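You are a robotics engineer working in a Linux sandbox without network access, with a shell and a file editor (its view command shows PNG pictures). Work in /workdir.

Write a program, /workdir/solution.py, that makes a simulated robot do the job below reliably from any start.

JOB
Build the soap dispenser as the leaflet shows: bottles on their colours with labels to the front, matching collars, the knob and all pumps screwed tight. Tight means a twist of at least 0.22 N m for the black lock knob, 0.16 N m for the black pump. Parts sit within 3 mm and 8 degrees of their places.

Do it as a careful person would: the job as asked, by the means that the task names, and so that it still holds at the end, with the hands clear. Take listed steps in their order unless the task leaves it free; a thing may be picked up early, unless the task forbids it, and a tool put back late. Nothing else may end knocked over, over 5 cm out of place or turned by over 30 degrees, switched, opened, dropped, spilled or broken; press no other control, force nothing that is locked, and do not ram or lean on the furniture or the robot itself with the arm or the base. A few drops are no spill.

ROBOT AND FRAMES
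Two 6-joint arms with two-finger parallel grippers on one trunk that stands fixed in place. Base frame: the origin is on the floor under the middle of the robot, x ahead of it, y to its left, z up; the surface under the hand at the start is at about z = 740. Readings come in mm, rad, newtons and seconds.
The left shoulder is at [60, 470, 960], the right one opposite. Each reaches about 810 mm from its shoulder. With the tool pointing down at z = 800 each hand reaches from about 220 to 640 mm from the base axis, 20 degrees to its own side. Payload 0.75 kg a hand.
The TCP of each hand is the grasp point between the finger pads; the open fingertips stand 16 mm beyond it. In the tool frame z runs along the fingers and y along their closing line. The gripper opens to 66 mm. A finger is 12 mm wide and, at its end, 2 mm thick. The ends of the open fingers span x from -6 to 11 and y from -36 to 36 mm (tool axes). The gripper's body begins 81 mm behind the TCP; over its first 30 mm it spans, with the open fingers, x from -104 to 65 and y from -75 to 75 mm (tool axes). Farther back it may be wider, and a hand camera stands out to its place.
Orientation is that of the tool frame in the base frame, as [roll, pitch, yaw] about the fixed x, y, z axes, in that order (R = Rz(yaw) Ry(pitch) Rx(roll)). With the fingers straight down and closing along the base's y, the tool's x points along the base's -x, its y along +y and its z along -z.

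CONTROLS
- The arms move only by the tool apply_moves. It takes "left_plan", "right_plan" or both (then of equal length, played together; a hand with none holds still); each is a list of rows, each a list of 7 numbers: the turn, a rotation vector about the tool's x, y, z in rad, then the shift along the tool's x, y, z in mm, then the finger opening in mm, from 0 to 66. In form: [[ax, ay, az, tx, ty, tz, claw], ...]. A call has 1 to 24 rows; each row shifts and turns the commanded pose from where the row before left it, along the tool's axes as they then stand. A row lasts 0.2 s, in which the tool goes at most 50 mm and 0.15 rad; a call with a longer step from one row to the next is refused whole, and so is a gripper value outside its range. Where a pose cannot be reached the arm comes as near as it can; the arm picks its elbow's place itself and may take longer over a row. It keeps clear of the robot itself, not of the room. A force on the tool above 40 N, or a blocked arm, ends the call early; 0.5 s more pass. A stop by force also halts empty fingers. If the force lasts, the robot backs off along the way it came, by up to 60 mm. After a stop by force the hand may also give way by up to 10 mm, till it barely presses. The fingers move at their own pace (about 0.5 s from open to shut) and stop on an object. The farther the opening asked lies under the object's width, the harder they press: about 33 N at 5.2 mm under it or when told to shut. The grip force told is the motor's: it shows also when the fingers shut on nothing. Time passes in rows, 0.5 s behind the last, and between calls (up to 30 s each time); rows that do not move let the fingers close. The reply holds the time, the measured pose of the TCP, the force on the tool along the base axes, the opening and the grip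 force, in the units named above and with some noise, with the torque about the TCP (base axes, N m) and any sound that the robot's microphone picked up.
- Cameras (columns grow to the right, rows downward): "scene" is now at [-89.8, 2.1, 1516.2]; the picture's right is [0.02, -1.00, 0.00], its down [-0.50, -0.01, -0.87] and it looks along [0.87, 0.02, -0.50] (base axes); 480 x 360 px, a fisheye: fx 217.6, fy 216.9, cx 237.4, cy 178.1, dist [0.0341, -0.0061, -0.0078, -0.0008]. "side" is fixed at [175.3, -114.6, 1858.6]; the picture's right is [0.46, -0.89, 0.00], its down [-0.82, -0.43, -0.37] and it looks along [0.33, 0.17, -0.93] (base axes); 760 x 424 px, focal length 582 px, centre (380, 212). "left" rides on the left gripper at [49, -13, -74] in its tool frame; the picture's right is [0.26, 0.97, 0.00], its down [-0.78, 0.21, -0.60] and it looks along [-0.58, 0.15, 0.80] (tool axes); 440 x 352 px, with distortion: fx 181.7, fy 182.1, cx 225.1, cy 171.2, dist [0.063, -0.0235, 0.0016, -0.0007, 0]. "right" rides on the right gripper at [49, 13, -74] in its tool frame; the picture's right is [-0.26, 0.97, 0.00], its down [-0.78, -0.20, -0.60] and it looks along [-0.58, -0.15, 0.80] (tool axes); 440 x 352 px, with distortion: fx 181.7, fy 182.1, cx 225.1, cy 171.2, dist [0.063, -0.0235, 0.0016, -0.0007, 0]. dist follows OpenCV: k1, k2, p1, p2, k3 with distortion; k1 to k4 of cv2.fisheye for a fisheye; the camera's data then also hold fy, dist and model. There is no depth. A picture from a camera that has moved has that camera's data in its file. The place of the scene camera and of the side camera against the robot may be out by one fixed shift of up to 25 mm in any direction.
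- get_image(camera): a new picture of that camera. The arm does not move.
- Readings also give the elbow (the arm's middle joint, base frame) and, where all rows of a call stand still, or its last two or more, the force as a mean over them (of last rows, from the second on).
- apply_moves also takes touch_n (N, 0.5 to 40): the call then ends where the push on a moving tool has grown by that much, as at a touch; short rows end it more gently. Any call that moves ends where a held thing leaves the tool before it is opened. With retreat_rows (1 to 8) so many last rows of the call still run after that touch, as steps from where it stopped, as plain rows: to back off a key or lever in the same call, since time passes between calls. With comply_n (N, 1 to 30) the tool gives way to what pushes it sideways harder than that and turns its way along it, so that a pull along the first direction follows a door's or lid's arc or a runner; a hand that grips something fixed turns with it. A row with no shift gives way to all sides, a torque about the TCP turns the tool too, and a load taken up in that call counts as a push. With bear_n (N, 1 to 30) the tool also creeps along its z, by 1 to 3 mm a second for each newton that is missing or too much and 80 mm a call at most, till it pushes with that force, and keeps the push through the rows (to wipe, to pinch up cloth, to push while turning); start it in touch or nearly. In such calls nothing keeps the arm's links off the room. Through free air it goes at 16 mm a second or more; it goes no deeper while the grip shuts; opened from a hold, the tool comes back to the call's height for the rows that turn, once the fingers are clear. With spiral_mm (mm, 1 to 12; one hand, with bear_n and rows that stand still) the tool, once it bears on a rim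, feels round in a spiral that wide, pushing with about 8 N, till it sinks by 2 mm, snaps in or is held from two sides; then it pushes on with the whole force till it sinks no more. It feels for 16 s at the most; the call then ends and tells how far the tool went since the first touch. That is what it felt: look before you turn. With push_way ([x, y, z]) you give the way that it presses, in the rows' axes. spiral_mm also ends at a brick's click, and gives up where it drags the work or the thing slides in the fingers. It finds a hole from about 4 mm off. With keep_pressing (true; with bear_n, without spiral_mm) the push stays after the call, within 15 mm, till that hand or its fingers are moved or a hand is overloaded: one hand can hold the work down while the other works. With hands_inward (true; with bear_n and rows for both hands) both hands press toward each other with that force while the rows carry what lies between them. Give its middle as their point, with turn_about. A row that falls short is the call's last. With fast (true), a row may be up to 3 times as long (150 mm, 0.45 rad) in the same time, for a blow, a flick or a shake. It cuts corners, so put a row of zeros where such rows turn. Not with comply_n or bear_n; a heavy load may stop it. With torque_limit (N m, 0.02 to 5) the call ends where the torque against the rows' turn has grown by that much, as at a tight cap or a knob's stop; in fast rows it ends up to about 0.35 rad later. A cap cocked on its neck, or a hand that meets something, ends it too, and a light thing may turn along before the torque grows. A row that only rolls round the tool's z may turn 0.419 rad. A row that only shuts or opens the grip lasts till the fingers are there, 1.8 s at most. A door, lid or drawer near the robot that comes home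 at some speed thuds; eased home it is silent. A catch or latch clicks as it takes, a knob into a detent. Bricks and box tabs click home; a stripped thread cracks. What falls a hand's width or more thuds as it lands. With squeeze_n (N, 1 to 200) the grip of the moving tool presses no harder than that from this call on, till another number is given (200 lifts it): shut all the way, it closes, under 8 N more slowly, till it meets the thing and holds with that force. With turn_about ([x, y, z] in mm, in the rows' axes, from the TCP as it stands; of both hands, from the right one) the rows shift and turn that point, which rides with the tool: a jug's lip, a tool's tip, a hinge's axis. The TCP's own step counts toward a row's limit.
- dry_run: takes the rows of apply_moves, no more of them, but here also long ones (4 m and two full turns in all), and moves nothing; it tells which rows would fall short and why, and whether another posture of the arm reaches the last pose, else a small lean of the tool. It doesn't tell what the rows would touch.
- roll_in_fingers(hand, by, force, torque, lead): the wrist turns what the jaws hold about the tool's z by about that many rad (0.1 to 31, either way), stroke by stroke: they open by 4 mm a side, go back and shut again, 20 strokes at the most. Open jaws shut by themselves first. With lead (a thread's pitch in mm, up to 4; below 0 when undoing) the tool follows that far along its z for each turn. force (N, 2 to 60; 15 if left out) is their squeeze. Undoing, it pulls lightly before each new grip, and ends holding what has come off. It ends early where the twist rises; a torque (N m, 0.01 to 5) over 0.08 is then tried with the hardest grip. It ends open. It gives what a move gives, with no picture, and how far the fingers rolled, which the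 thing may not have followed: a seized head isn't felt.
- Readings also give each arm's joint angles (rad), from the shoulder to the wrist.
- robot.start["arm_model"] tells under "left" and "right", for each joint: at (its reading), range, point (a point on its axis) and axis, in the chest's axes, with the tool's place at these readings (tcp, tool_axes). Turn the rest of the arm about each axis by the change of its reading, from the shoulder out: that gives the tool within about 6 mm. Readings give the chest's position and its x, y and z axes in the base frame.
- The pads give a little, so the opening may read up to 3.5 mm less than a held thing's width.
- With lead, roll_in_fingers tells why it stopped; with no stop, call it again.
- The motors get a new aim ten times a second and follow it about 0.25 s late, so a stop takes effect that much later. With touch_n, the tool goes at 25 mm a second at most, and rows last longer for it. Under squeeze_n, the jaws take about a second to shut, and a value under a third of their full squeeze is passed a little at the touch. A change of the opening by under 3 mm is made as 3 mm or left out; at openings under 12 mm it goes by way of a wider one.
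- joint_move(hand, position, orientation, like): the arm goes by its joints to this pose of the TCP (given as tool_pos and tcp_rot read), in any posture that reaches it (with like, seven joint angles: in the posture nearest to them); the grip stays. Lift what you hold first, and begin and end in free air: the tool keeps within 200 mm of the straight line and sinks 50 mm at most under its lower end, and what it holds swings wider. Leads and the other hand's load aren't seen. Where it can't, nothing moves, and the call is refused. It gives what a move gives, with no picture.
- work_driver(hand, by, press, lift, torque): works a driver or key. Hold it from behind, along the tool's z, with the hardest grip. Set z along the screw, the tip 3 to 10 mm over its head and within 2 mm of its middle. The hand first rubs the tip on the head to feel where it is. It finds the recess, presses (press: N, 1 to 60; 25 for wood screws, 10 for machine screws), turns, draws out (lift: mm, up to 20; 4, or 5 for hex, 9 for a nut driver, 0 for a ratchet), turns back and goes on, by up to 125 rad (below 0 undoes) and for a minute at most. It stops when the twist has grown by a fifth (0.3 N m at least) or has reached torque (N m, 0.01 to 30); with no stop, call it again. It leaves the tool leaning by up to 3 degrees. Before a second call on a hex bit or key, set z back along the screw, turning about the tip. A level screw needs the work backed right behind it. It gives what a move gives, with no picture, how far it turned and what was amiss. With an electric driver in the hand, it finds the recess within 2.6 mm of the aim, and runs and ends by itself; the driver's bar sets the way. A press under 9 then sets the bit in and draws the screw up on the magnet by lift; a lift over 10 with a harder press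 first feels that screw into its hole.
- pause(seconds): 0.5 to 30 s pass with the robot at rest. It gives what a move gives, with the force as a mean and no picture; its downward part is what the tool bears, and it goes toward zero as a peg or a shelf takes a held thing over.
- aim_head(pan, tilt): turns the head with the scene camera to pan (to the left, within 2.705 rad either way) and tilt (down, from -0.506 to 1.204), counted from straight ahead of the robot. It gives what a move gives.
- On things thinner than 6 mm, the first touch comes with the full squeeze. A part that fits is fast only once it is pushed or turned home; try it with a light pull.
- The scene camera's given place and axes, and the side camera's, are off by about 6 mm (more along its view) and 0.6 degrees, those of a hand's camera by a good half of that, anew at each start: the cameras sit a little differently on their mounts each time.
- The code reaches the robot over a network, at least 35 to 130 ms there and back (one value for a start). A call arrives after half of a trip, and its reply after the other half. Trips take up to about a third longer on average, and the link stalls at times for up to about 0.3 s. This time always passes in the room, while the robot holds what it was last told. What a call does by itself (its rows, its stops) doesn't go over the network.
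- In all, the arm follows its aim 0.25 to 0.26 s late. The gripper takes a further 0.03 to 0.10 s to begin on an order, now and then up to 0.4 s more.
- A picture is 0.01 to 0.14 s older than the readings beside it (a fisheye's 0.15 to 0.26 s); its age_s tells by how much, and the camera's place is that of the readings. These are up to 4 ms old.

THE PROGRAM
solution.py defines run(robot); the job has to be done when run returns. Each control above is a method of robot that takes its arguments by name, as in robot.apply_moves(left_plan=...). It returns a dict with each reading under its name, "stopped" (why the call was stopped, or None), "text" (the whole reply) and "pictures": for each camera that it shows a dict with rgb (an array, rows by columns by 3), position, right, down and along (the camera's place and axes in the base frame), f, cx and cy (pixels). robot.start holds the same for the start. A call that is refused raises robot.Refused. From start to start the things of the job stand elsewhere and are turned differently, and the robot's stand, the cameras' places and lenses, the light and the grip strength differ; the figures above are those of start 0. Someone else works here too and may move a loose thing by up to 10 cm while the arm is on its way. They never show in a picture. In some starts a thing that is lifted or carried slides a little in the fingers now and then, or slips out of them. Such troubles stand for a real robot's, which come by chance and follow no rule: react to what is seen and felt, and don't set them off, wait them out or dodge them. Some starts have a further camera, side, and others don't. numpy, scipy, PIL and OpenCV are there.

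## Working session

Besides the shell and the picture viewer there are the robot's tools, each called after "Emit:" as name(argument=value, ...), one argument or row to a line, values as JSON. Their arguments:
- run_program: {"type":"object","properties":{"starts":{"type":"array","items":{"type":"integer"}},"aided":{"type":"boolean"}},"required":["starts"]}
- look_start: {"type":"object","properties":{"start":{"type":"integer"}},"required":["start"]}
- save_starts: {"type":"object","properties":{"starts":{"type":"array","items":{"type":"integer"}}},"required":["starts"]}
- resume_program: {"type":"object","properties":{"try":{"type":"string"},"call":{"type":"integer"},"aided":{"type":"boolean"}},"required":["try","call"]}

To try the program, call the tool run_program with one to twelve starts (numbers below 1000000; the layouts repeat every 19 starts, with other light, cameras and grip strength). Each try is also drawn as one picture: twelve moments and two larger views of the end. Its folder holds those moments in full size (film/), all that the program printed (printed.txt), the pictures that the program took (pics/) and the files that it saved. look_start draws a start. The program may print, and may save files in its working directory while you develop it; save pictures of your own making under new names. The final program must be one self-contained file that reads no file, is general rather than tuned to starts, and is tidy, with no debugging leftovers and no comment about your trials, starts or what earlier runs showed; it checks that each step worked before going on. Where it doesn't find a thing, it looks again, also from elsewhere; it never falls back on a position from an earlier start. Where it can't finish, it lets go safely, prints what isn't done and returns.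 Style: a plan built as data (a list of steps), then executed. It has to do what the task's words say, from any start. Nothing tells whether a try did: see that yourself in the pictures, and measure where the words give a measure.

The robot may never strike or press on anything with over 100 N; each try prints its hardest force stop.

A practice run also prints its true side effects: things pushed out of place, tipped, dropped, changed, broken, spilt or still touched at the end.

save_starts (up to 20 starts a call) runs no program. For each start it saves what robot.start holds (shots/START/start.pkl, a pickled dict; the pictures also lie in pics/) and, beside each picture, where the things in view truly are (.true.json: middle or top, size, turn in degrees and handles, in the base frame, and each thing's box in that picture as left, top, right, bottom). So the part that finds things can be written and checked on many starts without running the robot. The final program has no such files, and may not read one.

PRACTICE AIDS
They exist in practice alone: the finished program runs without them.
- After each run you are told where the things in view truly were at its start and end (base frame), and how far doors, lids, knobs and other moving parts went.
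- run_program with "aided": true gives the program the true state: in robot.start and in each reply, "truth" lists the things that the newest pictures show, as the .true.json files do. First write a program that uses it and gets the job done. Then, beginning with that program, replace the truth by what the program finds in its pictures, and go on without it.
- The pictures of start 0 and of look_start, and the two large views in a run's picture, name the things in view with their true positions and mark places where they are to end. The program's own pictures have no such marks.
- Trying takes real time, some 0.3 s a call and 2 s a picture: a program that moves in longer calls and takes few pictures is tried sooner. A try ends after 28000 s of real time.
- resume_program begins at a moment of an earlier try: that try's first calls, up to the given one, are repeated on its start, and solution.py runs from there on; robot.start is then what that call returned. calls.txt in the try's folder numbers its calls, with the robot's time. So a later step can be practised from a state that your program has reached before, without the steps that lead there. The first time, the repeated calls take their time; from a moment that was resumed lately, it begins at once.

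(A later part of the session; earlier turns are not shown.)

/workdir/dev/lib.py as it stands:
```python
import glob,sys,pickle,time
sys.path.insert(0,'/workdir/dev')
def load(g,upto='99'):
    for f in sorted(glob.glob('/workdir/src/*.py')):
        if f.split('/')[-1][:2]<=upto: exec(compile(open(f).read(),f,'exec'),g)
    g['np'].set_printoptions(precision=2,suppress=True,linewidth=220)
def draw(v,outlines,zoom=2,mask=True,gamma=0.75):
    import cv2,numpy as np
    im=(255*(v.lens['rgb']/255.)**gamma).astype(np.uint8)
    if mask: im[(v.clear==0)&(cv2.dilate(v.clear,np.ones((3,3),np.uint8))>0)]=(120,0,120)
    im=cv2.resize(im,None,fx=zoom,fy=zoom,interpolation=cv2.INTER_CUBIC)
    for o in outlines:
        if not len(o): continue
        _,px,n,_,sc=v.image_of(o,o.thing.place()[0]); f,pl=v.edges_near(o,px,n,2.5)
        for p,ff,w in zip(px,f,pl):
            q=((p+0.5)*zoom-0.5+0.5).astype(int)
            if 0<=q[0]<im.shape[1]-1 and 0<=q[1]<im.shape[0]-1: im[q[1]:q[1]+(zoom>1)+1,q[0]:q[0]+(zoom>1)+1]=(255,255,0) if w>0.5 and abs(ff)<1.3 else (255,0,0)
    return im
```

```bash
cd /workdir; cat src/20_motion.py src/40_belief.py; cat dev/harness.py
```

```text
# ---------------------------------------------------------------- motion

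FRICTION = np.array([3.0, 12.0, 8.0, 3.0, 3.0, 2.5]) * 1e-3
DEAD_BAND = np.array([0.7, 0.9, 1.1, 2.0, 1.6, 2.0]) * 1e-3
OPEN = 66.0


class Link:
    """The robot's controls, keeping the newest readings."""

    def __init__(self, robot):
        self.robot, self.readings = robot, robot.start

    def call(self, control, **arguments):
        reply = getattr(self.robot, control)(**arguments)
        if "left_tool_pos" in reply:
            self.readings = reply
        return reply


class Arm:
    """One arm. Poses are true ones: the readings, corrected by the joint offsets that the pictures give."""

    def __init__(self, link, side, belief):
        self.link, self.side = link, side
        self.hand, self.camera = Calibration(belief, side, self.read_joints), Camera(belief)
        self.camera.mount(link.readings["pictures"][side], HAND_CAMERA_DOUBT, self.hand)
        self.command, self.claw, self.parked, self.shunned = self.read_pose(), OPEN, False, []
        self.slide = np.array([-FRICTION, FRICTION])

    def offsets(self):
        return self.hand.offsets()

    def reading(self, name):
        return self.link.readings[f"{self.side}_{name}"]

    def read_pose(self):
        return frame(Rotation.from_euler("xyz", self.reading("tcp_rot")).as_matrix(), self.reading("tool_pos"))

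    def read_joints(self):
        return joints_for(self.side, self.read_pose())

    def joints(self):
        return self.read_joints() + self.offsets()

    def pose(self):
        return forward(self.side, self.joints())

    def width(self):
        return self.reading("grip_width")

    def lead(self):
        """How far the command of each joint is ahead of the joint."""
        return joints_for(self.side, self.command) - self.read_joints()

    def commands_for(self, path):
        """Commanded poses that take the joints along path, each led by its friction in the way it goes."""
        anchor, commands = self.joints(), []
        lead = np.clip(self.lead(), *np.array([[0.7, 0.3], [0.3, 0.7]]) @ self.slide)
        for q in path:
            going = np.abs(q - anchor) > DEAD_BAND
            lead = np.where(going, np.where(q > anchor, self.slide[1], self.slide[0]), lead)
            anchor = np.where(going, q, anchor)
            aim = anchor + lead - self.offsets()
            aim[2] = max(aim[2], 0.27)
            commands.append(forward(self.side, aim))
        return commands

    def rows_for(self, commands):
        rows, last = [], self.command
        for goal in commands:
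            step = inverse(last) @ goal
            turn = turn_of(step[:3, :3])
            if norm(step[:3, 3]) < 1e-3 and norm(turn[:2]) < 1e-5:
                count = int(abs(turn[2]) / 0.41) + 1
                rows += [[0.0, 0.0, float(turn[2]) / count, 0.0, 0.0, 0.0, self.claw]] * count
            else:
                count = int(max(norm(step[:3, 3]) / 48, norm(turn) / 0.145)) + 1
                poses = [between(last, goal, k / count) for k in range(count + 1)]
                steps = [inverse(a) @ b for a, b in zip(poses, poses[1:])]
                rows += [[*turn_of(step[:3, :3]).tolist(), *step[:3, 3].tolist(), self.claw] for step in steps]
            last = goal
        return rows

    def account(self, rows, reply):
        """Keeps track of the commanded pose after a call."""
        if reply["stopped"] or "out of reach" in reply["text"]:
            self.command = self.read_pose()
            return False
        for row in rows:
            self.command = self.command @ nudge(np.array(row[:6]))
        return True

    def send(self, rows, **options):
        """Runs rows; tells whether all of them ran."""
        for k in range(0, len(rows), 24):
            reply = self.link.call("apply_moves", **{f"{self.side}_plan": rows[k:k + 24]}, **options)
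            if not self.account(rows[k:k + 24], reply):
                return False
        return True

    def learn_friction(self, before):
        """After a move in free air: notes the lead at which each joint slid, or did not yet."""
        moved, lead = self.read_joints() - before, self.lead()
        for j in range(6):
            low, high = self.slide[:, j]
            if abs(moved[j]) > 0.06:
                change = 0.6 * (lead[j] - (high if moved[j] > 0 else low))
                low, high = low + change, high + change
            elif moved[j] > 2 * DEAD_BAND[j]:
                low, high = low + 0.4 * (lead[j] - high), lead[j]
            elif moved[j] < -2 * DEAD_BAND[j]:
                low, high = lead[j], high + 0.4 * (lead[j] - low)
            low, high = min(low, lead[j]), max(high, lead[j])
            spare = (high - low) - np.clip(high - low, 0.6 * FRICTION[j], 4 * FRICTION[j])
            if lead[j] > (low + high) / 2:
                low += spare
            else:
                high -= spare
            self.slide[:, j] = low, high

    def follow(self, path, free=True, **options):
        before = self.read_joints()
        done = self.send(self.rows_for(self.commands_for(path)), **options)
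        if done and free:
            self.learn_friction(before)
        return done

    def line(self, goal, speed=30.0, start=None):
        """Joint path of a straight move, eased at both ends; speed in mm a row."""
        start = self.pose() if start is None else start
        step = inverse(start) @ goal
        size = max(norm(step[:3, 3]) / speed, norm(turn_of(step[:3, :3])) / min(0.11, speed / 200))
        count = int(np.ceil(1.3 * size)) + (size > 0.25)
        shares = np.arange(1, max(count, 1) + 1) / max(count, 1)
        shares = 0.4 * shares + 0.3 * (1 - np.cos(np.pi * shares))
        return [joints_for(self.side, between(start, goal, share)) for share in shares]

    def go(self, goal, speed=30.0, free=True, **options):
        return self.follow(self.line(goal, speed), free, **options)

    def level(self, point):
        return apply(self.pose(), point)[2]

    def dipped(self, q, point, level):
        """Joint angles q with the shoulder alone turned, so that a point of the tool comes to a level."""
        q = q.copy()
        for _ in range(2):
            pose, axes, points = arm_frames(self.side, q)
            spot = apply(pose, point)
            q[1] += (level - spot[2]) / np.cross(axes[1], spot - points[1])[2]
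        return q

    def dip(self, point, level):
        """Raises or lowers the hand by the shoulder alone: friction cannot bend that arc, and it presses but lightly."""
        count = int(abs(level - self.level(point)) / 4) + 1
        return self.follow(np.linspace(self.joints(), self.dipped(self.joints(), point, level), count + 1)[1:], free=False)

    def trimmed(self, q, goal, point):
        """Joint angles near q that bring a point of the tool over its goal; the heavy joints move in jerks and are left alone."""
        pose, axes, points = arm_frames(self.side, q)
        weights, light = np.array([1, 1, 0.1, 30, 30, 120]), np.array([1, 0, 0, 1, 1, 1])
        effects = np.c_[np.cross(axes, apply(pose, point) - points), axes] * weights * light[:, None]
        wanted = np.r_[apply(goal, point) - apply(pose, point), turn_of(goal[:3, :3] @ pose[:3, :3].T)] * weights
        return q + np.linalg.lstsq(effects.T, wanted, rcond=1e-3)[0]

    def miss(self, goal, point):
        """By how far, and by what angle, a point of the tool would miss its goal in a dip."""
        pose = forward(self.side, self.dipped(self.joints(), point, apply(goal, point)[2]))
        return norm(apply(goal, point) - apply(pose, point)), apart(pose, goal)[1]

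    def settle(self, goal, point, within=0.8, above=0.0, slack=2.0):
        """Small corrections in free air until a point of the tool is at its goal, or a short dip above it."""
        level = apply(goal, point)[2]
        for attempt in range(6):
            off, turn = self.miss(goal, point)
            rise = self.level(point) - level - above
            high_enough = abs(rise) < slack * (1 + 0.2 * attempt)
            if off > 5 or turn > 0.03 or abs(rise) > 12:
                path = self.line(forward(self.side, self.dipped(joints_for(self.side, goal), point, level + above)), 15.0)
            elif off > within * (1 + 0.15 * attempt) or not high_enough:
                q = self.trimmed(self.dipped(self.joints(), point, level), goal, point)
                path = [np.r_[q[0], self.joints()[1], q[2:]] if high_enough else self.dipped(q, point, level + above)]
            else:
                return True
            if not self.follow(path):
                break
        return False

    def grip(self, opening):
        self.claw = float(opening)
        for _ in range(3):
            if self.send([[0, 0, 0, 0, 0, 0, self.claw]]):
                break
        return self.width()

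    def let_go(self, opening, retreat):
        """Takes the pressure off, opens the fingers and draws back along them."""
        self.go(self.pose(), free=False)
        self.grip(opening)
        self.go(within_reach(self.side, backed(self.pose(), retreat)), 20.0)

    def twist_about(self, centre):
        """The torque on the tool about the upright axis through centre."""
        return self.reading("moment")[2] + np.cross(self.pose()[:3, 3] - centre, self.reading("wrist_force"))[2] / 1000

# ---------------------------------------------------------------- what is known, and how well

# Doubts about a pose: turns about, then shifts along, the axes of what carries it.
SURE = np.zeros(6)
STANDING = np.array([0.001, 0.001, 0.15, 8.0, 8.0, 0.2])
LYING = np.array([0.15, 0.15, 0.15, 8.0, 8.0, 3.0])
SEATED = np.array([0.006, 0.006, 0.012, 0.4, 0.4, 0.2])
SET_DOWN = np.array([0.012, 0.012, 0.03, 0.8, 0.8, 1.0])
PERCHED = np.array([0.03, 0.03, 0.2, 1.5, 1.5, 2.0])
GRIPPED = np.array([0.03, 0.08, 0.04, 2.0, 0.7, 2.0])
TURNED = np.array([0.008, 0.008, 0.2, 0.5, 0.5, 0.6])
JOSTLED = np.array([0.0, 0.0, 0.005, 0.7, 0.7, 0.0])
JOINT_DOUBT = np.radians([1.5, 1.0, 1.0, 2.5, 2.0, 2.5])
POSTURE_DOUBT = np.radians([0.07, 0.07, 0.07, 0.12, 0.12, 0.12])
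HAND_CAMERA_DOUBT = np.array([0.006, 0.006, 0.006, 6.0, 4.0, 7.0])
SCENE_CAMERA_DOUBT = np.array([0.011, 0.011, 0.011, 15.0, 15.0, 17.0])


class Belief:
    """Corrections to the joints, the cameras and the things' poses, with their joint covariance."""

    def __init__(self):
        self.state, self.spread = np.zeros(0), np.zeros((0, 0))

    def add(self, doubt):
        part = slice(len(self.state), len(self.state) + len(doubt))
        self.state, self.spread = np.pad(self.state, (0, len(doubt))), np.pad(self.spread, (0, len(doubt)))
        self.fade(part, 0.0, doubt)
        return part

    def saved(self):
        return self.state.copy(), self.spread.copy()

    def restore(self, saved):
        self.state, self.spread = saved[0].copy(), saved[1].copy()

    def fade(self, part, keep, doubt):
        """Keeps a share of a part's corrections and adds fresh doubt."""
        self.state[part] *= keep
        self.spread[part, :] *= keep
        self.spread[:, part] *= keep
        self.spread[part, part] += np.diag(np.square(doubt))


class Calibration:
    """An arm's true frame: the read joints with a lasting offset and one that changes with the posture."""

    def __init__(self, belief, side, read_joints):
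        self.belief, self.side, self.read_joints = belief, side, read_joints
        self.lasting, self.passing = belief.add(JOINT_DOUBT), belief.add(POSTURE_DOUBT)
        self.posture = np.zeros(6)

    def offsets(self):
        return self.belief.state[self.lasting] + self.belief.state[self.passing]

    def note_posture(self):
        keep = np.exp(-norm(self.read_joints() - self.posture) / 1.2)
        self.belief.fade(self.passing, keep, POSTURE_DOUBT * np.sqrt(1 - keep ** 2))
        self.posture = self.read_joints()

    def place(self):
        """The pose, and its twist for each correction."""
        pose, axes, points = arm_frames(self.side, self.read_joints() + self.offsets())
        twists = np.zeros((6, len(self.belief.state)))
        twists[:, self.lasting] = twists[:, self.passing] = np.c_[axes, np.cross(points, axes)].T
        return pose, twists


class Thing:
    """Something with a pose, carried by the table (None), another thing or an arm's calibration."""

    def __init__(self, belief, kind):
        self.belief, self.kind, self.shape, self.part = belief, kind, SHAPES.get(kind), belief.add(SURE)
        self.carrier, self.pivot, self.rest, self.known = None, np.eye(4), np.eye(4), False
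        self.slack, self.fixed, self.astray, self.fallen = SURE, False, False, False
        self.votes, self.turned, self.handling = np.zeros(4), 0.0, None

    @property
    def held(self):
        return isinstance(self.carrier, Calibration)

    def put(self, pose, doubt, carrier=None):
        local = inverse(carrier.place()[0]) @ pose if carrier else pose
        self.pivot = frame(p=(0, 0, 0) if isinstance(carrier, Calibration) and self.shape else local[:3, 3])
        self.carrier, self.rest, self.known = carrier, inverse(self.pivot) @ local, True
        self.slack, self.astray = doubt, False
        self.belief.fade(self.part, 0.0, doubt)

    def doubt(self, more):
        self.belief.fade(self.part, 1.0, more)

    def place(self):
        base, twists = self.carrier.place() if self.carrier else (np.eye(4), np.zeros((6, len(self.belief.state))))
        moved = base @ self.pivot @ nudge(self.belief.state[self.part])
        axes = base[:3, :3].T
        twists[:, self.part] = np.r_[np.c_[axes, np.cross(moved[:3, 3], axes)], np.c_[0 * axes, axes]].T
        return moved @ self.rest, twists

    def pose(self):
        return self.place()[0]


def fixture(kind, pose):
    """A thing at a pose that is beyond doubt."""
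    thing = Thing(Belief(), kind)
    thing.put(pose, SURE)
    return thing


class Camera(Thing):
    def __init__(self, belief):
        super().__init__(belief, "camera")
        self.greys, self.mounted, self.last_open_view = [], False, None

    def mount(self, picture, doubt, hand=None):
        axes = Rotation.from_matrix(np.transpose([picture[name] for name in ("right", "down", "along")])).as_matrix()
        self.put(frame(axes, picture["position"]), doubt, hand)

class _D: n=0; log=[]; truth=None; seen={}; pic=None; out=None; t=0
def _say(*a): print(f"#{_D.n} t{_D.t:.0f}",*a,file=_D.out,flush=True)
def _where(): return '>'.join(f.name for f in _tb.extract_stack() if f.name in('survey','take','put','aim','lower','tighten','recover','seek','seek_label','let_go','settle','travel','park','wring','on','grip','finish','dip','confirm','inspect','lift','set_aside'))
_call=Link.call
def _logged(s,c,**a):
    r=_call(s,c,**a); _D.n+=1; _D.t=r.get('t',_D.t)
    _D.log.append((_D.n,c,_where(),a,{k:v for k,v in r.items() if k not in('pictures','arm_model')}))
    if c=='get_image':
        _D.truth=r.get('truth'); _D.pic=r['pictures'][a['camera']]
        dump_state((_D.cell,a['camera'],_D.pic,_D.truth,[_D.cell.things.index(t) for t in getattr(_D,'seeking',())]),f'snaps/look{_D.n}.pk')
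    if r.get('stopped') or 'out of reach' in r['text'] or 'heard' in r['text'] or 'sound' in r['text']:
        _say('   >>',_where(),' | '.join(l for l in r['text'].split('\n') if not l.startswith(('left_','right_','t:','chest','head','left joints','right joints','taken')))[:330])
    return r
Link.call=_logged
_observe,_fit0=observe,fit
def observe(view,things,belief):
    _D.seen=_observe(view,things,belief); return _D.seen
_look=Cell.look
def _looked(s,arm,seeking=()):
    _D.seeking=seeking; known=[t for t in s.things if t.known and not t.astray]; t0=_tm.process_time(); r=_look(s,arm,seeking)
    new=[short(t.kind) for t in s.things if t.known and not t.astray and t not in known]
    _say('  look',arm.side[0],_where(),f'{_tm.process_time()-t0:.1f}s',('NEW '+' '.join(new)) if new else '',tell(s,_D.seen,_D.truth)); return r
Cell.look=_looked
_plan_move=plan_move
def plan_move(cell,thing,seats,*a):
    m=_plan_move(cell,thing,seats,*a)
    if m.cost==np.inf: _say(" plan",thing.kind,"NONE"); return m
    _say(f" plan {thing.kind} {m.arm.side} h{CARRYING[thing.kind].index(m.handling)} cost {m.cost:.1f} lean {np.arccos(min(1,-m.grasp[2,2]))*np.sign(-m.grasp[2,0]):.2f}",'' if m.seats is seats else f'via {m.seat[:2,3].round()}'); return m
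_plan_strokes=plan_strokes
def plan_strokes(*a):
    o=_plan_strokes(*a); _say(f" strokes {o[0].side} lean {o[1]} span {o[3]-o[2]:.1f}"); return o
def _wrap(owner,name,text):
    f=owner[name] if isinstance(owner,dict) else getattr(owner,name)
    def g(*a,**k):
        n=_D.n; r=f(*a,**k); _say('   ',name,f'[{_D.n-n}]',text(r,*a,**k)); return r
    if isinstance(owner,dict): owner[name]=g
    else: setattr(owner,name,g)
_f=lambda v,d=1:'('+','.join(f'{x:.{d}f}' for x in v)+')'
_wrap(Arm,'settle',lambda r,s,goal,point,*a,**k:f"{r} off {s.miss(goal,point)[0]:.1f} {1e3*s.miss(goal,point)[1]:.0f}mrad z {s.level(point)-apply(goal,point)[2]:.1f} q3 {s.read_joints()[2]:.2f}")
_wrap(Arm,'grip',lambda r,s,o:f"{o} -> {r} F{_f(s.reading('wrist_force'),0)} grip {s.reading('finger_force')}")
_lower=lower
def lower(arm,point,rim): _D.before=apply(forward(arm.side,arm.dipped(arm.joints(),point,rim)),point); return _lower(arm,point,rim)
_wrap(_G,'lower',lambda r,arm,point,rim:f"{r} {_f(apply(arm.pose(),point)-_D.before)} F{_f(arm.reading('wrist_force'),0)} w {arm.width()}")
def _placed(r,cell,thing,move):
    e=inverse((move.seats.carrier.pose() if move.seats.carrier else np.eye(4))@move.seat)@thing.pose()
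    return f"off {_f(e[:3,3])} turn {_f(np.degrees(turn_of(e[:3,:3])))}"
_wrap(_G,'put',_placed)
_spout=note_spout
def note_spout(view,pump,sc):
    a=pump.pose(); _spout(view,pump,sc)
    if apart(a,pump.pose())[1]>0.01: _say(' SPOUT turned',np.degrees(apart(a,pump.pose())[1]).round())
_wrap(Stroke,'on',lambda r,s,angle,*a,**k:f"{r} {angle:.2f} made {s.made():.2f} twist {s.twist():.2f} lead {1e3*s.arm.lead()[5]:.0f} w {s.arm.width()}")
_recover=recover
def recover(cell):
    import sys; _say(' TROUBLE',sys.exc_info()[1]); _recover(cell)
_perform,_survey,_build,_Cell,_run=perform,survey,build_plan,Cell,run
class _Stop(BaseException): pass
def perform(cell,step):
    if step.action is _survey: return None if RESUME else _perform(cell,step)
    k=_D.words.index(step.words)-1
    if k<0: _say('STEP -1'); return _perform(cell,step)
    if ONLY and k not in ONLY: return
    if ONLY and step.kind=='pump' and step.action is fit_part:
        for t in cell.things:
            if t.kind=='pump' and t.carrier is cell.thing('rack'): t.fixed=True
        if all(t.fixed for t in cell.things if t.kind=='pump'): raise _Stop
    dump_state((cell,_D.n,k),f'snaps/step{k}.pk'); _say(f'STEP {k}',step.words)
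    if k>=STOP_AT:
        if STOP_AT==0:
            for t in cell.things:
                if t.kind=='pump' and t.carrier is None:
                    for yaw in (0.0,1.0,-1.0): cell.look_at(apply(t.pose(),t.shape.skin[::7]),['right'],yaw=yaw,distances=(130,170))
            dump_state((cell,_D.n,k),'snaps/world.pk')
        raise _Stop
    _perform(cell,step)
    if step.action is tighten: _say(' turned',[round(t.turned,2) for t in cell.things if t.turned])
def build_plan(stand):
    plan=_build(stand); _D.words=[s.words for s in plan]; return plan[_D.first+1 if RESUME else 0:]
def run(robot):
    _os.makedirs('snaps',exist_ok=True); _D.out=open('trace.txt','w'); _D.first=0
    if RESUME:
        _D.cell,_D.n,_D.first=load_state(RESUME); _D.cell.link.robot=robot; _D.cell.link.readings=robot.start
    else: _D.cell=_Cell(robot)
    keep=_D.cell; _G['Cell']=type('Cell',(),{'__new__':lambda c,r:(_G.__setitem__('Cell',_Cell),keep)[1]})
    try: _run(robot)
    except _Stop: pass
    finally: _say('END'); _pk.dump(_D.log,open('calls.pk','wb'))
```

```bash
cd /workdir; cat src/60_planning.py; cat src/30_shapes.py
```

```text
# ---------------------------------------------------------------- planning

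HAND_BODY = np.array([*([0, y, -82, 24] for y in (-52, -26, 0, 26, 52)), [50, -11, -84, 16], [50, 11, -84, 16],
                      [-86, 0, -110, 35], [-45, 0, -115, 26], [0, 0, -130, 34], [0, 0, -170, 36], [0, 0, -205, 45]], float)
JOINT_SPARE = np.array([0.05, 0.06, 0.22, 0.1, 0.1, 0.1])
JOINT_EASE = np.array([0.3, 0.3, 0.45, 0.8, 0.5, 0.5])
STANDOFF = 75.0
CRUISE = TABLE + 160  # hands and loads travel above this level where they can
DETOUR = 3.2  # the cost of setting a part down to take it anew

Seats = namedtuple("Seats", "carrier poses rims")  # poses on the carrier; heights at which the part may catch on its way down
Move = namedtuple("Move", "cost arm handling grasp seats seat")


def hand_balls(opening):
    """Balls that fill the hand: their middles, their radii, and the gap wanted round each."""
    rise = np.array([1, 5, 10, 16, 24, 34, 46, 60, 74.0])
    half, radius = np.minimum(5.5 + 0.33 * rise, 26), np.minimum(1 + 0.215 * rise, 12)
    fingers = [np.c_[2 + across * (half - radius), side * (opening / 2 + 0.1 * rise + radius), 16 - rise, radius]
               for side in (-1, 1) for across in (-1, 0, 1)]
    balls = np.vstack([*fingers, HAND_BODY])
    return balls[:, :3], balls[:, 3], np.clip(1.5 + 0.3 * (16 - balls[:, 2]), 2, 25)


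def strain(arm, tools):
    """The cost of tool poses from the joints' nearness to their limits; infinite out of reach."""
    q = joints_for(arm.side, tools) - arm.offsets()
    room = np.minimum(q - JOINT_LOW, JOINT_HIGH - q)
    costs = np.sum(ramp(room - JOINT_SPARE, JOINT_EASE, 0) ** 2 + 5 * ramp(room, JOINT_SPARE, 0), -1)
    return np.where(room.min(-1) > 0, costs, np.inf)


def crowding(scenery, tools, opening):
    """The cost of tool poses from the hand's nearness to things; infinite where it would touch."""
    middles, radii, wanted = hand_balls(opening)
    ease = (scenery.gaps(apply_each(tools, middles), radii) / wanted).min(-1)
    return np.where(ease > 0, 4 * ramp(ease, 1, 0) ** 2 + 5 * ramp(ease, 0.25, 0), np.inf)


class Handling:
    """A way to hold a part: across a pinch point that lies depth beyond the TCP, at various yaws and leans."""

    def __init__(self, kind, width, opening, pinch, depth, leans, yaws=np.arange(24) * np.pi / 12, cost=0.0):
        self.width, self.opening, self.pinch, self.depth, self.leans = width, opening, np.array(pinch, float), depth, leans
        grasps = np.array([self.grasp(yaw, lean) for lean in leans for yaw in yaws])
        middles, radii, _ = hand_balls(width + 3)
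        clear = Scenery([fixture(kind, np.eye(4))]).gaps(apply_each(grasps, middles), radii, floor=-1e3).min(1) > 1
        self.grasps, self.costs = grasps[clear], np.repeat(cost + np.abs(leans) + (np.array(leans) < 0) * 0.2, len(yaws))[clear]

    def grasp(self, yaw, lean):
        R = pointing(yaw, lean)
        return frame(R, self.pinch + 4 * abs(lean) * UP - R @ [1.5, 0, self.depth])


CARRYING = {
    "plate": [Handling("plate", 31.8, 52, (0, 43, 2), 4.5, (-0.3, 0, 0.1, 0.2, 0.3, 0.4, 0.55, 0.7, 0.85), (-np.pi / 2, np.pi / 2)),
              *(Handling("plate", 53.4, OPEN, (x, 0, 2), 6, (0, 0.15, 0.3, 0.45, 0.6), (0, np.pi), 1.5) for x in (-35, 35))],
    "knob": [Handling("knob", 28, 52, (0, 0, 10.5), 11, (-0.3, 0, 0.2, 0.4, 0.55, 0.7))],
    "pump": [Handling("pump", 32.8, 54, (0, 0, 10), 10, (-0.3, 0, 0.25, 0.5, 0.7)),
             Handling("pump", 32.8, 48, (0, 0, 7), 12, (-1.3, -1.15, -1.0, 0.85, 1.0, 1.15, 1.3), np.arange(36) * np.pi / 18),
             Handling("pump", 11, 26, (0, 0, -21), 9, (-1.9, -1.57, -1.25, 1.25, 1.57, 1.9), cost=0.5)],
    **dict.fromkeys(BOTTLES, [Handling("blue bottle", 23.6, 50, (0, 0, 116), 7, (-0.3, 0, 0.2, 0.4, 0.6, 0.8)),
                              Handling("blue bottle", 52, OPEN, (0, 0, 58), 6, (-1.0, 0.8, 1.0, 1.2), np.arange(4) * np.pi / 2, 4.0)]),
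    **dict.fromkeys(COLLARS, [Handling("blue collar", 39.4, 60, (0, 0, 5.5), 13, (-0.3, 0, 0.2, 0.4, 0.55))]),
}


def site_costs(arm, scenery, opening, grasps, seats):
    """For each seat and grasp, the cost of coming to the tool pose from behind and of rising from it."""
    tools = (seats.carrier.pose() @ seats.poses if seats.carrier else seats.poses)[:, None] @ grasps
    behind, above = within_reach(arm.side, backed(tools, STANDOFF)), lifted(tools, max(seats.rims, default=0) + 6)
    costs = strain(arm, tools) + 0.3 * strain(arm, behind) + 0.6 * strain(arm, above)
    for pose in arm.shunned:
        costs += 2 * ramp(norm(apply_each(tools, HAND_BODY[:, :3]) - apply(pose, HAND_BODY[:, :3])).max(-1), 70, 25)
    for poses in (tools, backed(tools, 30), behind, above) if scenery else ():
        reached = np.isfinite(costs)
        if reached.any():
            costs[reached] += (1.0 if poses is tools else 0.3) * crowding(scenery, poses[reached], opening)
    return costs


def spare_seats(cell, thing):
    """Where a part can be set down for a while: the plate on its rest, anything else on the bare table, a pump also in the rack."""
    scenery, rack, rest, spares = cell.scenery(thing), cell.thing("rack"), cell.thing("rest"), []
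    if thing.kind == "plate":
        poses = [rest.pose() @ frame(rz(yaw + skew)) @ frame(p=(0, y, REST_TOP)) for yaw in (0, np.pi) for skew in (-0.2, 0, 0.2) for y in (-20, 0, 14)]
        poses = [pose for pose in poses if apply(pose, thing.shape.skin)[:, 0].min() > PLATFORM_EDGE + 6]
        scenery = cell.scenery(thing, rest)
    else:
        grid, room, rests = (40, 60, LYING_PUMPS[::3]) if thing.kind == "pump" else (20, 30, headings(8))
        spots = np.mgrid[220:641:grid, -480:321:grid, 0:1].reshape(3, -1).T
        spots = spots[scenery.gaps(spots + (TABLE + 8) * UP, cap=room, floor=0) >= room]
        poses = [shifted(pose, spot) for spot in spots if cv2.pointPolygonTest(cell.ground, spot[:2].tolist(), True) > 10 for pose in rests]
    if poses:
        poses = np.array(poses)
        spares.append(Seats(None, poses[scenery.gaps(apply_each(poses, thing.shape.skin[::3]), cap=10, floor=0).min(1) > 8], ()))
    if thing.kind == "pump":
        holes = [hole for hole in np.array([(x, 0, RACK_TOP) for x in RACK_HOLES]) if scenery.gaps(apply(rack.pose(), [hole + 15 * UP]))[0] > 5]
        spares.append(Seats(rack, np.array([frame(rz(k * np.pi / 6), hole) for hole in holes for k in range(12)]), (94, 23)))
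    return [spare for spare in spares if len(spare.poses)]


def plan_move(cell, thing, seats, detours=True, obstacles=()):
    """The best way to bring a part to its seats: straight there, or first to a spare seat from which that is easier."""
    arms, scenery = cell.arms.values(), cell.scenery(thing, more=obstacles)

    def costs(arm, handling, grasps, places, checked=True):
        return site_costs(arm, checked and scenery, handling.opening, grasps, places)

    def holds_at(places):
        """Arms and grasps that serve at one of the places, with their costs."""
        options = [(arm, handling, handling.costs + costs(arm, handling, handling.grasps, places).min(0) + 0.7 * arm.parked)
                   for arm in arms for handling in CARRYING[thing.kind]]
        least = min(cost.min() for _, _, cost in options) + 2 * DETOUR
        return [(arm, handling, handling.grasps[cost < least], cost[cost < least]) for arm, handling, cost in options if cost.min() < least]

    def least_costs(holds, places, checked):
        return np.min([(cost + costs(arm, handling, grasps, places, checked)).min(1) for arm, handling, grasps, cost in holds], 0)

    def cheapest(places, extra):
        tables = [(cost + costs(arm, handling, grasps, places) + extra, arm, handling, grasps) for arm, handling, grasps, cost in starts]
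        table, arm, handling, grasps = min(tables, key=lambda entry: entry[0].min())
        seat, grasp = np.unravel_index(table.argmin(), table.shape)
        return Move(table.min(), arm, handling, grasps[grasp], places, places.poses[seat])

    starts = [(arm, thing.handling, (inverse(thing.pose()) @ arm.pose())[None], 0) for arm in arms if thing.carrier is arm.hand]
    starts = starts or holds_at(Seats(None, thing.pose()[None], (94 if thing.carrier or thing.kind == "pump" else 0,)))
    if not starts:
        return Move(np.inf, *[None] * 5)
    best = cheapest(seats, 0)
    ends = detours and best.cost > DETOUR and holds_at(seats)
    for spare in spare_seats(cell, thing) if ends else ():
        poses = spare.carrier.pose() @ spare.poses if spare.carrier else spare.poses
        squeeze = 2 * ramp(scenery.gaps(apply_each(poses, thing.shape.skin), floor=0).min(1), 30, 10) * (not spare.carrier)
        chosen = np.argsort(least_costs(starts, spare, False) + squeeze + least_costs(ends, spare, False))[:30]
        spare = spare._replace(poses=spare.poses[chosen])
        best = min(best, cheapest(spare, (DETOUR + squeeze[chosen] + least_costs(ends, spare, True))[:, None]), key=lambda move: move.cost)
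    return best


def path_rows(side, path):
    """How many rows each stretch of a joint path takes, and the tool's poses along it."""
    poses = np.array([forward(side, q) for q in path])
    cosines = (np.einsum("kij,kij->k", poses[1:, :3, :3], poses[:-1, :3, :3]) - 1) / 2
    rows = [norm(np.diff(poses[:, :3, 3], axis=0)) / 38, np.arccos(np.clip(cosines, -1, 1)) / 0.135, np.abs(np.diff(path, axis=0)).max(1) / 0.16]
    return np.max(rows, 0) + 1e-6, poses


def route(arm, scenery, goal, load):
    """Joint waypoints to a goal that keep the hand and its load (points in the tool's frame) clear."""
    middles, radii, _ = hand_balls(max(arm.width(), arm.claw))
    middles, radii = np.vstack([middles, load]), np.r_[radii, np.zeros(len(load))]

    def leg(a, b, tight_ends):
        rows, poses = path_rows(arm.side, np.linspace(a, b, int(np.abs(b - a).max() / 0.07) + 4))
        balls = apply_each(poses, middles)
        gaps = scenery.gaps(balls, radii, 35.0).min(1)
        sideways = norm(np.diff(poses[:, :2, 3], axis=0)) / 38
        low = ramp((balls[1:, :, 2] - radii).min(1), CRUISE, CRUISE - 40) @ sideways
        lack = min([10.0, *(gaps[end] - 0.3 * abs(gaps[end]) - 0.5 for end in tight_ends)]) - gaps.min()
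        return rows.sum() + 1.5 * low + 25 * ramp(gaps[1:], 35, 0) ** 2 @ rows + 300 * (lack > 0) + 1e4 * (lack > 4)

    def stops_near(q):
        pose = forward(arm.side, q)
        inward = unit((shoulder(arm.side) - pose[:3, 3]) * [1, 1, 0])
        poses = [shifted(pose, up * UP + back * inward) for up in (40, 90, 150) for back in (0, 60, 140) if pose[2, 3] + up < 1120]
        stops = [joints_for(arm.side, pose) for pose in (*poses, backed(pose, 60))] + [q - (0, up, 0, 0, 0, 0) for up in (0.15, 0.3)]
        return [q] + [stop for stop in stops if within_limits(stop - arm.offsets())]

    start, end = arm.joints(), joints_for(arm.side, within_reach(arm.side, goal))
    starts = [(leg(start, stop, [0]), stop) for stop in stops_near(start)]
    ends = [(leg(stop, end, [-1]), stop) for stop in stops_near(end)]
    pairs = sorted(((a + b + np.abs(p - q).max() / 0.16, a + b, p, q) for a, p in starts for b, q in ends), key=lambda pair: pair[0])
    best = 1e4, None
    for least, so_far, p, q in pairs:
        if least < best[0]:
            cost = so_far + leg(p, q, [0] * (p is start) + [-1] * (q is end))
            best = min(best, (cost, [start, p, q, end]), key=lambda option: option[0])
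    if best[1] is None:
        raise NoWay("there is no clear way for the arm")
    return best[1]


def timed(side, waypoints):
    """One joint position for each row along waypoints, eased at both ends."""
    path = np.vstack([np.linspace(a, b, 12) for a, b in zip(waypoints, waypoints[1:])])
    times = np.r_[0, np.cumsum(path_rows(side, path)[0])]
    paces = np.r_[0.35, 0.7, np.ones(max(int(times[-1] - 1.0), 0)), 0.7, 0.35]
    moments = np.cumsum(paces) / paces.sum() * times[-1]
    return np.transpose([np.interp(moments, times, joint) for joint in path.T])


def viewpoints(arm, scenery, points, yaw=None, facing=None, distances=(170, 240, 310)):
    """Tool poses from which the hand's camera sees points well, with their costs, best first."""
    middle, view = points.mean(0), arm.camera.last_open_view
    bearing = np.arctan2(*(middle - shoulder(arm.side))[[1, 0]])
    turns, leans, backs = np.array([(turn, lean, back) for turn in np.arange(-7, 8) * 0.35 for lean in (-0.25, 0.0, 0.25, 0.5, 0.75) for back in distances]).T
    axes = np.array([frame(pointing(bearing + turn, lean), middle) for turn, lean in zip(turns, leans)])
    tools = backed(axes, backs[:, None])
    tools = np.vstack([tools, shifted(tools, tools[:, :3, 0] * backs[:, None] * 0.6)])
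    eyes = tools @ inverse(arm.pose()) @ arm.camera.pose()
    local = (points - eyes[:, None, :3, 3]) @ eyes[:, :3, :3]
    shown = (view.pick(view.clear, view.through_lens(local)) > 0) & (local[..., 2] > 40)
    costs = 0.5 * strain(arm, tools) + 6 * (1 - shown.mean(1)) + norm(eyes[:, :3, 3] - middle) / 300
    costs += 0.1 * np.abs(joints_for(arm.side, tools) - arm.joints()).max(1) + 2 * ramp(tools[:, 2, 3], CRUISE + 30, CRUISE - 30)
    if yaw is not None:
        costs += np.tile(np.abs(turns - yaw * SIDE[arm.side]), 2)
    if facing is not None:
        costs += 8 * ramp(unit(eyes[:, :3, 3] - middle) @ facing, 0.5, 0.1)
    best = [k for k in np.argsort(costs)[:25] if costs[k] < np.inf]
    for k in best:
        depths = scenery.first_hits(eyes[k, :3, 3], points)[1]
        costs[k] += 6 * np.mean(shown[k] & (depths < norm(points - eyes[k, :3, 3]) - 30)) + 2 * crowding(scenery, tools[k], OPEN + 20)
    return sorted(((costs[k], arm, tools[k]) for k in best if costs[k] < np.inf), key=lambda option: option[0])

# ---------------------------------------------------------------- shapes (mm, each in its own frame)

TABLE = 740.0
COLOURS = ("orange", "green", "blue")
BOTTLES, COLLARS = ([f"{colour} {part}" for colour in COLOURS] for part in ("bottle", "collar"))
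TINTS = (*COLOURS, "black", "white", "wood", "metal", "shade")
METAL = TINTS.index("metal")
POCKET_X = {"orange": -85.0, "green": 0.0, "blue": 85.0}
POCKET_Y, POST_Y = -16.0, 40.0
FLOOR, WALL_TOP, SHOULDERS, PLATE_TOP, NECK_TOP, STUD_TOP = 10.0, 24.0, 110.0, 114.0, 137.0, 128.0
PLATFORM_EDGE = 180.0
RACK_HOLES, RACK_TOP, REST_TOP = (-74.0, 0.0, 74.0), 108.0, 14.0


class Solid:
    """A box or an upright rod. Holes are (x, y, radius); a traced solid's outline is sought in pictures."""

    def __init__(self, tint, x, y, z, is_rod=False, bevel=0.0, holes=(), traced=True, pitch=0.0):
        spans = np.array([x, y, z], float)
        self.tint, self.is_rod, self.bevel, self.traced = tint, is_rod, bevel, traced
        self.half = (spans[:, 1] - spans[:, 0]) / 2
        self.frame = frame(rx(pitch), spans.mean(1))
        self.holes = [(np.array(hole[:2]) - spans.mean(1)[:2], hole[2]) for hole in holes]

    def rim(self, corners, height, facing):
        """Edges round a prism: both ends, and the normals of the two faces that meet there."""
        corners = np.c_[corners, np.zeros(len(corners))]
        ends = np.roll(corners, -1, 0)
        sides = facing * unit(np.cross(ends - corners, UP))
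        edges = [(a + up * height * UP, b + up * height * UP, n, up * UP)
                 for up in (-1, 1) for a, b, n in zip(corners, ends, sides)]
        if facing > 0 and height > 0.5:
            edges += [(a - height * UP, a + height * UP, n, m) for a, n, m in zip(corners, sides, np.roll(sides, 1, 0))]
        return edges

    def edge_samples(self):
        """Rows of point, tangent, two face normals and bevel."""
        core = self.half - self.bevel
        corners = circle(core[0]) if self.is_rod else np.array([[1, 1], [-1, 1], [-1, -1], [1, -1]]) * core[:2]
        edges = [(*edge, self.bevel) for edge in self.rim(corners, core[2], 1)]
        for centre, radius in self.holes:
            edges += [(*edge, 0.0) for edge in self.rim(centre + circle(radius), self.half[2], -1)]
        R, rows = self.frame[:3, :3], []
        for a, b, first, second, bevel in edges:
            count = int(np.clip(norm(b - a) / 2.5, 1, 10 if self.is_rod else 50))
            rows += [[*apply(self.frame, a + (b - a) * (k + 0.5) / count), *R @ (b - a) / count,
                      *R @ first, *R @ second, bevel] for k in range(count)]
        return np.array(rows)

    def skin(self):
        """Points on the solid's sides."""
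        levels = np.linspace(-self.half[2], self.half[2], int(self.half[2] / 8) + 2)
        if self.is_rod:
            ring = circle(self.half[0], 10 if self.half[0] > 4 else 3)
        else:
            xs, ys = (np.linspace(-half, half, int(half / 9) + 2) for half in self.half[:2])
            ring = [(x, y) for x in xs for y in ys if x in xs[[0, -1]] or y in ys[[0, -1]]]
        return apply(self.frame, [(*point, z) for point in ring for z in levels])


def circle(radius, count=40):
    angles = np.arange(count) * 2 * np.pi / count
    return radius * np.c_[np.cos(angles), np.sin(angles)]


def about(middle, half):
    return middle - half, middle + half


def rod(tint, radius, z, at=(0, 0), **more):
    return Solid(tint, about(at[0], radius), about(at[1], radius), z, is_rod=True, **more)


class Shape:
    def __init__(self, solids):
        self.solids, self.tints = solids, np.array([TINTS.index(solid.tint or "metal") for solid in solids])
        traced = [(k, solid.edge_samples()) for k, solid in enumerate(solids) if solid.traced]
        self.edges = np.vstack([rows for _, rows in traced] or [np.zeros((0, 13))])
        self.owner = np.array([k for k, rows in traced for _ in rows], int)
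        self.skin = np.vstack([solid.skin() for solid in solids if solid.half.min() > 0.5])

    def outline(self, eye):
        """The edge samples that form outlines as seen from eye: points, tangents, outward ways, solids."""
        sight = eye - self.edges[:, :3]
        chosen = (np.sum(self.edges[:, 6:9] * sight, 1) > 0) != (np.sum(self.edges[:, 9:12] * sight, 1) > 0)
        edges = self.edges[chosen]
        outward = unit(np.cross(edges[:, 3:6], sight[chosen]))
        outward *= np.sign(np.sum(outward * (edges[:, 6:9] + edges[:, 9:12]), 1))[:, None]
        return edges[:, :3] + edges[:, 12:] * outward, edges[:, 3:6], outward, self.owner[chosen]


def faced(tint, x, y, z, side_tint=None, **more):
    """A solid of which only the top face is traced."""
    return [Solid(side_tint, x, y, (z[0], z[1] - 0.1), traced=False, **more), Solid(tint, x, y, (z[1] - 0.1, z[1]), **more)]


def stand_shape():
    solids = [Solid("metal", (-130, 130), (-55, 55), (0, FLOOR), traced=False),
              rod("metal", 7, (FLOOR, SHOULDERS), (0, POST_Y), traced=False),
              rod("metal", 4, (SHOULDERS, STUD_TOP), (0, POST_Y), traced=False)]
    for colour, x in POCKET_X.items():
        solids.append(Solid(colour, about(x, 23.2), about(POCKET_Y, 23.2), (FLOOR, FLOOR + 0.4)))
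        for side in (-28.25, 28.25):
            solids += faced("metal", about(x + side, 1.5), about(POCKET_Y, 29.75), (FLOOR, WALL_TOP), "metal")
            solids += faced("metal", about(x, 29.75), about(POCKET_Y + side, 1.5), (FLOOR, WALL_TOP), "metal")
    return Shape(solids)


def bottle_shape(colour, *label):
    return Shape([Solid(colour, (-26, 26), (-26, 26), (0, 100), bevel=3.2),
                  rod(colour, 11.8, (100, 127), bevel=0.8), rod("shade", 9.75, (127, 127.1)), *label])


SHAPES = {
    "stand": stand_shape(),
    "plate": Shape(faced("metal", (-119.6, 119.6), (-26.7, 26.7), (0, 4), holes=[(x, 0, 13.2) for x in POCKET_X.values()])
                   + faced("metal", (-15.9, 15.9), (26.7, 69.8), (0, 4), holes=[(0, POST_Y - POCKET_Y, 5)])),
    "rest": Shape([*(Solid("wood", about(x, 8), (-35, 35), (0, REST_TOP - 0.5), traced=False) for x in (-52, 52)),
                   Solid("wood", (-44, 44), (-12, 12), (0, 8), traced=False)]),
    "knob": Shape([rod("black", 14, (0, 18.2), bevel=2.2)]),
    "pump": Shape([rod("black", 16.4, (-0.2, 18.8), bevel=2.2), rod("black", 11.5, (32.7, 44), bevel=1.2),
                   Solid("black", (-4.2, 4.2), (-34, 0), (36.5, 43), bevel=1.5), rod("metal", 4.5, (18, 32), traced=False),
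                   rod("white", 5.5, (-23, 0)), rod("white", 2.5, (-94, -23))]),
    "rack": Shape([Solid("wood", (-110, 110), (-22, 22), (96, RACK_TOP), bevel=1.0),
                   Solid("wood", (-110, 110), (-35, 35), (0, 8.5), bevel=1.5),
                   Solid("wood", (-110, -102), (-22, 22), (8, 96)), Solid("wood", (102, 110), (-22, 22), (8, 96))]),
    "leaflet": Shape([Solid("white", (-210, 210), about(-29, 1), about(132.5, 148.5), pitch=-0.47),
                      Solid("white", (-200, 200), (-20, 96), (0, 100), traced=False)]),
    "room": Shape([Solid("black", (-300, PLATFORM_EDGE), (-620, 620), (770, 828), traced=False)]),
    "dispenser": Shape([Solid(None, (-120, 120), (-45, 55), (0, 135), traced=False)]),
    "wall": Shape([Solid(None, (-300, 1000), (-5, 5), (TABLE, 1600), traced=False)]),
    **{f"{colour} bottle": bottle_shape(colour) for colour in COLOURS},
    **{f"{colour} collar": Shape([rod(colour, 19.8, (0.2, 8.8), holes=[(0, 0, 12.7)])]) for colour in COLOURS},
}
LABELLED = {f"{colour} bottle": bottle_shape(colour, Solid("white", (-20, 20), (-26.3, -26), (28, 84.5))) for colour in COLOURS}


class Scenery:
    """The solids of the known things at their places, for casting rays and measuring clearance."""

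    def __init__(self, things):
        things = [thing for thing in things if thing.known]
        self.solids = [solid for thing in things for solid in thing.shape.solids]
        self.frames = np.vstack([thing.pose() @ [solid.frame for solid in thing.shape.solids] for thing in things])
        self.half = np.array([solid.half for solid in self.solids])
        self.is_rod = np.array([solid.is_rod for solid in self.solids])
        self.tints = np.concatenate([*(thing.shape.tints for thing in things), [METAL]])
        counts = np.cumsum([0] + [len(thing.shape.solids) for thing in things])
        self.first = dict(zip(things, counts))

    def first_hits(self, eye, targets):
        """For the ray from eye through each target, the index of the solid that it meets first (or -1) and how far off."""
        ways, nearest, hits = unit(targets - eye), np.full(len(targets), np.inf), np.full(len(targets), -1)
        for k, solid in enumerate(self.solids):
            R, centre = self.frames[k, :3, :3], self.frames[k, :3, 3]
            near = np.flatnonzero(norm(centre - eye) ** 2 - np.maximum(ways @ (centre - eye), 0) ** 2 < solid.half @ solid.half)
            if not len(near):
                continue
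            origin, way, half = (eye - centre) @ R, ways[near] @ R + 1e-12, solid.half - 0.3 * solid.bevel
            low, high = (-np.sign(way) * half - origin) / way, (np.sign(way) * half - origin) / way
            enter, leave = low.max(1), high.min(1)
            if solid.is_rod:
                a, b = np.sum(way[:, :2] ** 2, 1), way[:, :2] @ origin[:2]
                root = np.sqrt(np.maximum(b * b - a * (origin[:2] @ origin[:2] - half[0] ** 2), 0))
                enter, leave = np.maximum(enter, (-b - root) / a), np.minimum(leave, (-b + root) / a)
            met = (enter < leave) & (enter > 0) & (enter < nearest[near])
            for middle, radius in solid.holes:
                met &= np.max([norm(origin[:2] + way[:, :2] * t[:, None] - middle) for t in (enter, leave)], 0) > radius
            nearest[near[met]], hits[near[met]] = enter[met], k
        return hits, nearest

    def gaps(self, points, radii=0.0, cap=30.0, floor=TABLE):
        """How far balls are from the nearest solid or the table, up to cap."""
        radii = np.broadcast_to(radii, points.shape[:-1]).ravel()
        flat = points.reshape(-1, 3)
        gaps = np.minimum(flat[:, 2] - floor - radii, cap)
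        low, high = (flat - radii[:, None]).min(0), (flat + radii[:, None]).max(0)
        extent = np.einsum("kij,kj->ki", np.abs(self.frames[:, :3, :3]), self.half) + cap
        centres = self.frames[:, :3, 3]
        for k in np.flatnonzero(np.all((centres - extent < high) & (centres + extent > low), 1) & (self.half.min(1) > 0.5)):
            near = np.flatnonzero(flat[:, 2] - radii < centres[k, 2] + extent[k, 2])
            beyond = np.abs((flat[near] - centres[k]) @ self.frames[k, :3, :3])
            if self.is_rod[k]:
                beyond[:, 0], beyond[:, 1] = np.hypot(beyond[:, 0], beyond[:, 1]), -1e3
            beyond -= self.half[k]
            gaps[near] = np.minimum(gaps[near], norm(np.maximum(beyond, 0)) + np.minimum(beyond.max(1), 0) - radii[near])
        return gaps.reshape(points.shape[:-1])
```

```bash
cd /workdir; cat dev/show.py dev/replay.py dev/t16.py; python3 dev/show.py 031_start80 -1 -1 plat 60 | cut -c1-220
```

```text
# usage: show.py RUN from_step to_step [names to keep in look lines]
import sys,re,glob
run=glob.glob(f'/workdir/runs/{sys.argv[1]}*')[0]; lo,hi=int(sys.argv[2]),int(sys.argv[3]); keep=sys.argv[4].split(',') if len(sys.argv)>4 else None
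on=lo<0; n=0; mx=int(sys.argv[5]) if len(sys.argv)>5 else 90
for l in open(run+'/trace.txt'):
    m=re.search(r'STEP (\d+)',l)
    if m: on=lo<=int(m[1])<=hi
    if not on: continue
    l=l.rstrip()
    if ' look ' in l:
        if keep is None or keep==['']: continue
        m=re.match(r'(.*? [\d.]+s )(.*)',l); parts=[p.strip() for p in m[2].split('  ') if p.strip()]
        l=m[1]+'  '.join(p for p in parts if any(p.lstrip('^').startswith(k) for k in keep) or p.startswith('NEW') or '!' in p)
    print(re.sub(r'(?<=\S) {3,}',' ',l)[:230]); n+=1
    if n>=mx: break
# helpers: replay a saved look
import os; os.environ['OMP_NUM_THREADS']=os.environ['OPENBLAS_NUM_THREADS']='1'
from lib import *; load(globals(),'99'); exec(open('/workdir/dev/snap.py').read())
class Still:
    def __init__(s,cam,pic): s.r={'pictures':{cam:pic}}
    def get_image(s,camera): return s.r
def replay(run,n):
    d=glob.glob(f'/workdir/runs/{run}*')[0]; cell,cam,pic,truth,seek=load_state(f'{d}/snaps/look{n}.pk')
    cell.link.robot=Still(cam,pic); return cell,cam,pic,truth,[cell.things[k] for k in seek]
def shot(cell,view,zoom=2,things=None):
    sc=Scenery(cell.things); view.refresh()
    return draw(view,[view.trace(t,sc) for t in things or cell.things if t.known and len(t.shape.edges) and t.kind!='leaflet'],zoom)
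def relook(run,n,zoom=2,before=False):
    cell,cam,pic,truth,seek=replay(run,n); arm=cell.arms[cam]; keep={}; g=globals(); O=g['observe']
    def ob(view,things,belief):
        keep['view']=view
        if before: keep['before']=shot(cell,view,zoom)
        keep['seen']=O(view,things,belief); return keep['seen']
    g['observe']=ob
    try: t=time.time(); cell.look(arm,seek); dt=time.time()-t
    finally: g['observe']=O
    print(run,n,f'{dt:.1f}s',tell(cell,keep['seen'],truth))
    return cell,keep
def save(ims,cols=2,name='/tmp/v.png',width=1300):
    h,w=ims[0].shape[:2]; ims=ims+[np.zeros_like(ims[0])]*(-len(ims)%cols)
    im=np.vstack([np.hstack(ims[k:k+cols]) for k in range(0,len(ims),cols)])
    if im.shape[1]>width: im=cv2.resize(im,None,fx=width/im.shape[1],fy=width/im.shape[1],interpolation=cv2.INTER_AREA)
    cv2.imwrite(name,im[...,::-1])
if __name__=='__main__':
    ims=[]
    for a in sys.argv[1:]:
        run,n=a.split(':'); cell,k=relook(run,int(n)); ims.append(shot(cell,k['view']))
    save(ims,min(2,len(ims)))
from replay import *
ims=[]
for n in (47,49,51,56):
    cell,cam,pic,truth,_=replay('030_start65',n); arm=cell.arms[cam]; t=next(t for t in cell.things if t.kind=='pump' and t.carrier is None)
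    view=cell.view_from(arm,pic); t.known=False; observe(view,cell.things,cell.belief)
    TG=try_guess
    def try_guess(*a):
        m,p=TG(*a); print('   ',round(m,2),p[:3,3].round(),p[:3,2].round(2),(-p[:3,1]).round(2)); return m,p
    t0=time.time(); ok=search(view,t,cell.things,cell.belief); try_guess=TG
    print(n,ok,round(time.time()-t0,1))
    if ok: print(tell(cell,fit(view,[t],cell.things,cell.belief),truth))
    ims.append(shot(cell,view,3)[:480,300:950])
save(ims,2)
#6 t19 look r survey 8.1s NEW rest plat rack 0.98/61 (-15,-1,-0|-0)  plat 0.64/116 (503,-454,0|-14)
#8 t31 look r survey 5.1s NEW orco grco blco rack 0.79/135 (-6,3,-0|0)  plat 0.23/201 (525,-450,0|-14)
#10 t40 look r survey 10.0s NEW pump pump knob rack 0.86/120 (-2,2,0|0)  plat 0.21/138 (535,-448,0|-14)
#12 t54 look r survey 3.9s plat 0.00/10 (537,-448,0|-14)
#15 t64 look l survey 4.8s 
#17 t73 look l survey 2.5s 
#19 t80 look l survey 7.9s 
#21 t92 look l survey 1.7s 
#24 t100 look r survey>seek 4.7s NEW pump rack 0.93/238 (4,-1,0|-0)  plat 0.16/109 (544,-454,0|-14)
#24 t100 STEP -1
```

```bash
cd /workdir/dev; python3 replay.py 031_start80:6 031_start80:8 031_start80:12 031_start80:19 | cut -c1-300
```

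```text
031_start80 6 7.2s rack 0.98/61 (-15,-1,-0|-0)  plat 0.64/116 (503,-454,0|-14)
031_start80 8 4.7s rack 0.79/135 (-6,3,-0|0)  orbo 0.98/34 (-7,5,1|0)  grbo 0.83/63 (-7,-0,0|-1)  blbo 0.96/50 (-9,-0,0|4)  stan 0.98/100 (-8,0,-0|1)  plat 0.23/201 (525,-450,0|-14)  orco 0.84/22 (-8,7,1|0)  grco 0.82/21 (-8,5,1|0)  blco 0.90/25 (-9,7,1|0)
031_start80 12 4.0s rack 0.99/73 (-2,3,0|0)  orbo 0.96/42 (-7,7,0|2)  grbo 0.92/94 (-5,4,0|0)  blbo 0.94/47 (-6,5,0|4)  stan 0.97/147 (-5,3,-0|1)  plat 0.00/10 (537,-448,0|-14)  grco 0.91/24 (-6,7,1|-0)  pump 0.90/68 (-4,3,0|1)  pump 0.83/51 (1,-4,0|54)  knob 0.91/29 (-3,2,0|-0)
031_start80 19 8.7s rack 0.89/87 (1,-2,0|-0)  grbo 0.95/139 (3,-1,0|0)  stan 0.86/140 (1,-1,-1|0)  orco 0.95/41 (3,-0,1|0)  blco 1.00/71 (2,-1,1|0)  pump 0.84/35 (0,-2,-0|0)  pump 1.00/32 (0,-7,-0|-6)  knob 1.00/15 (1,-1,0|-0)
```

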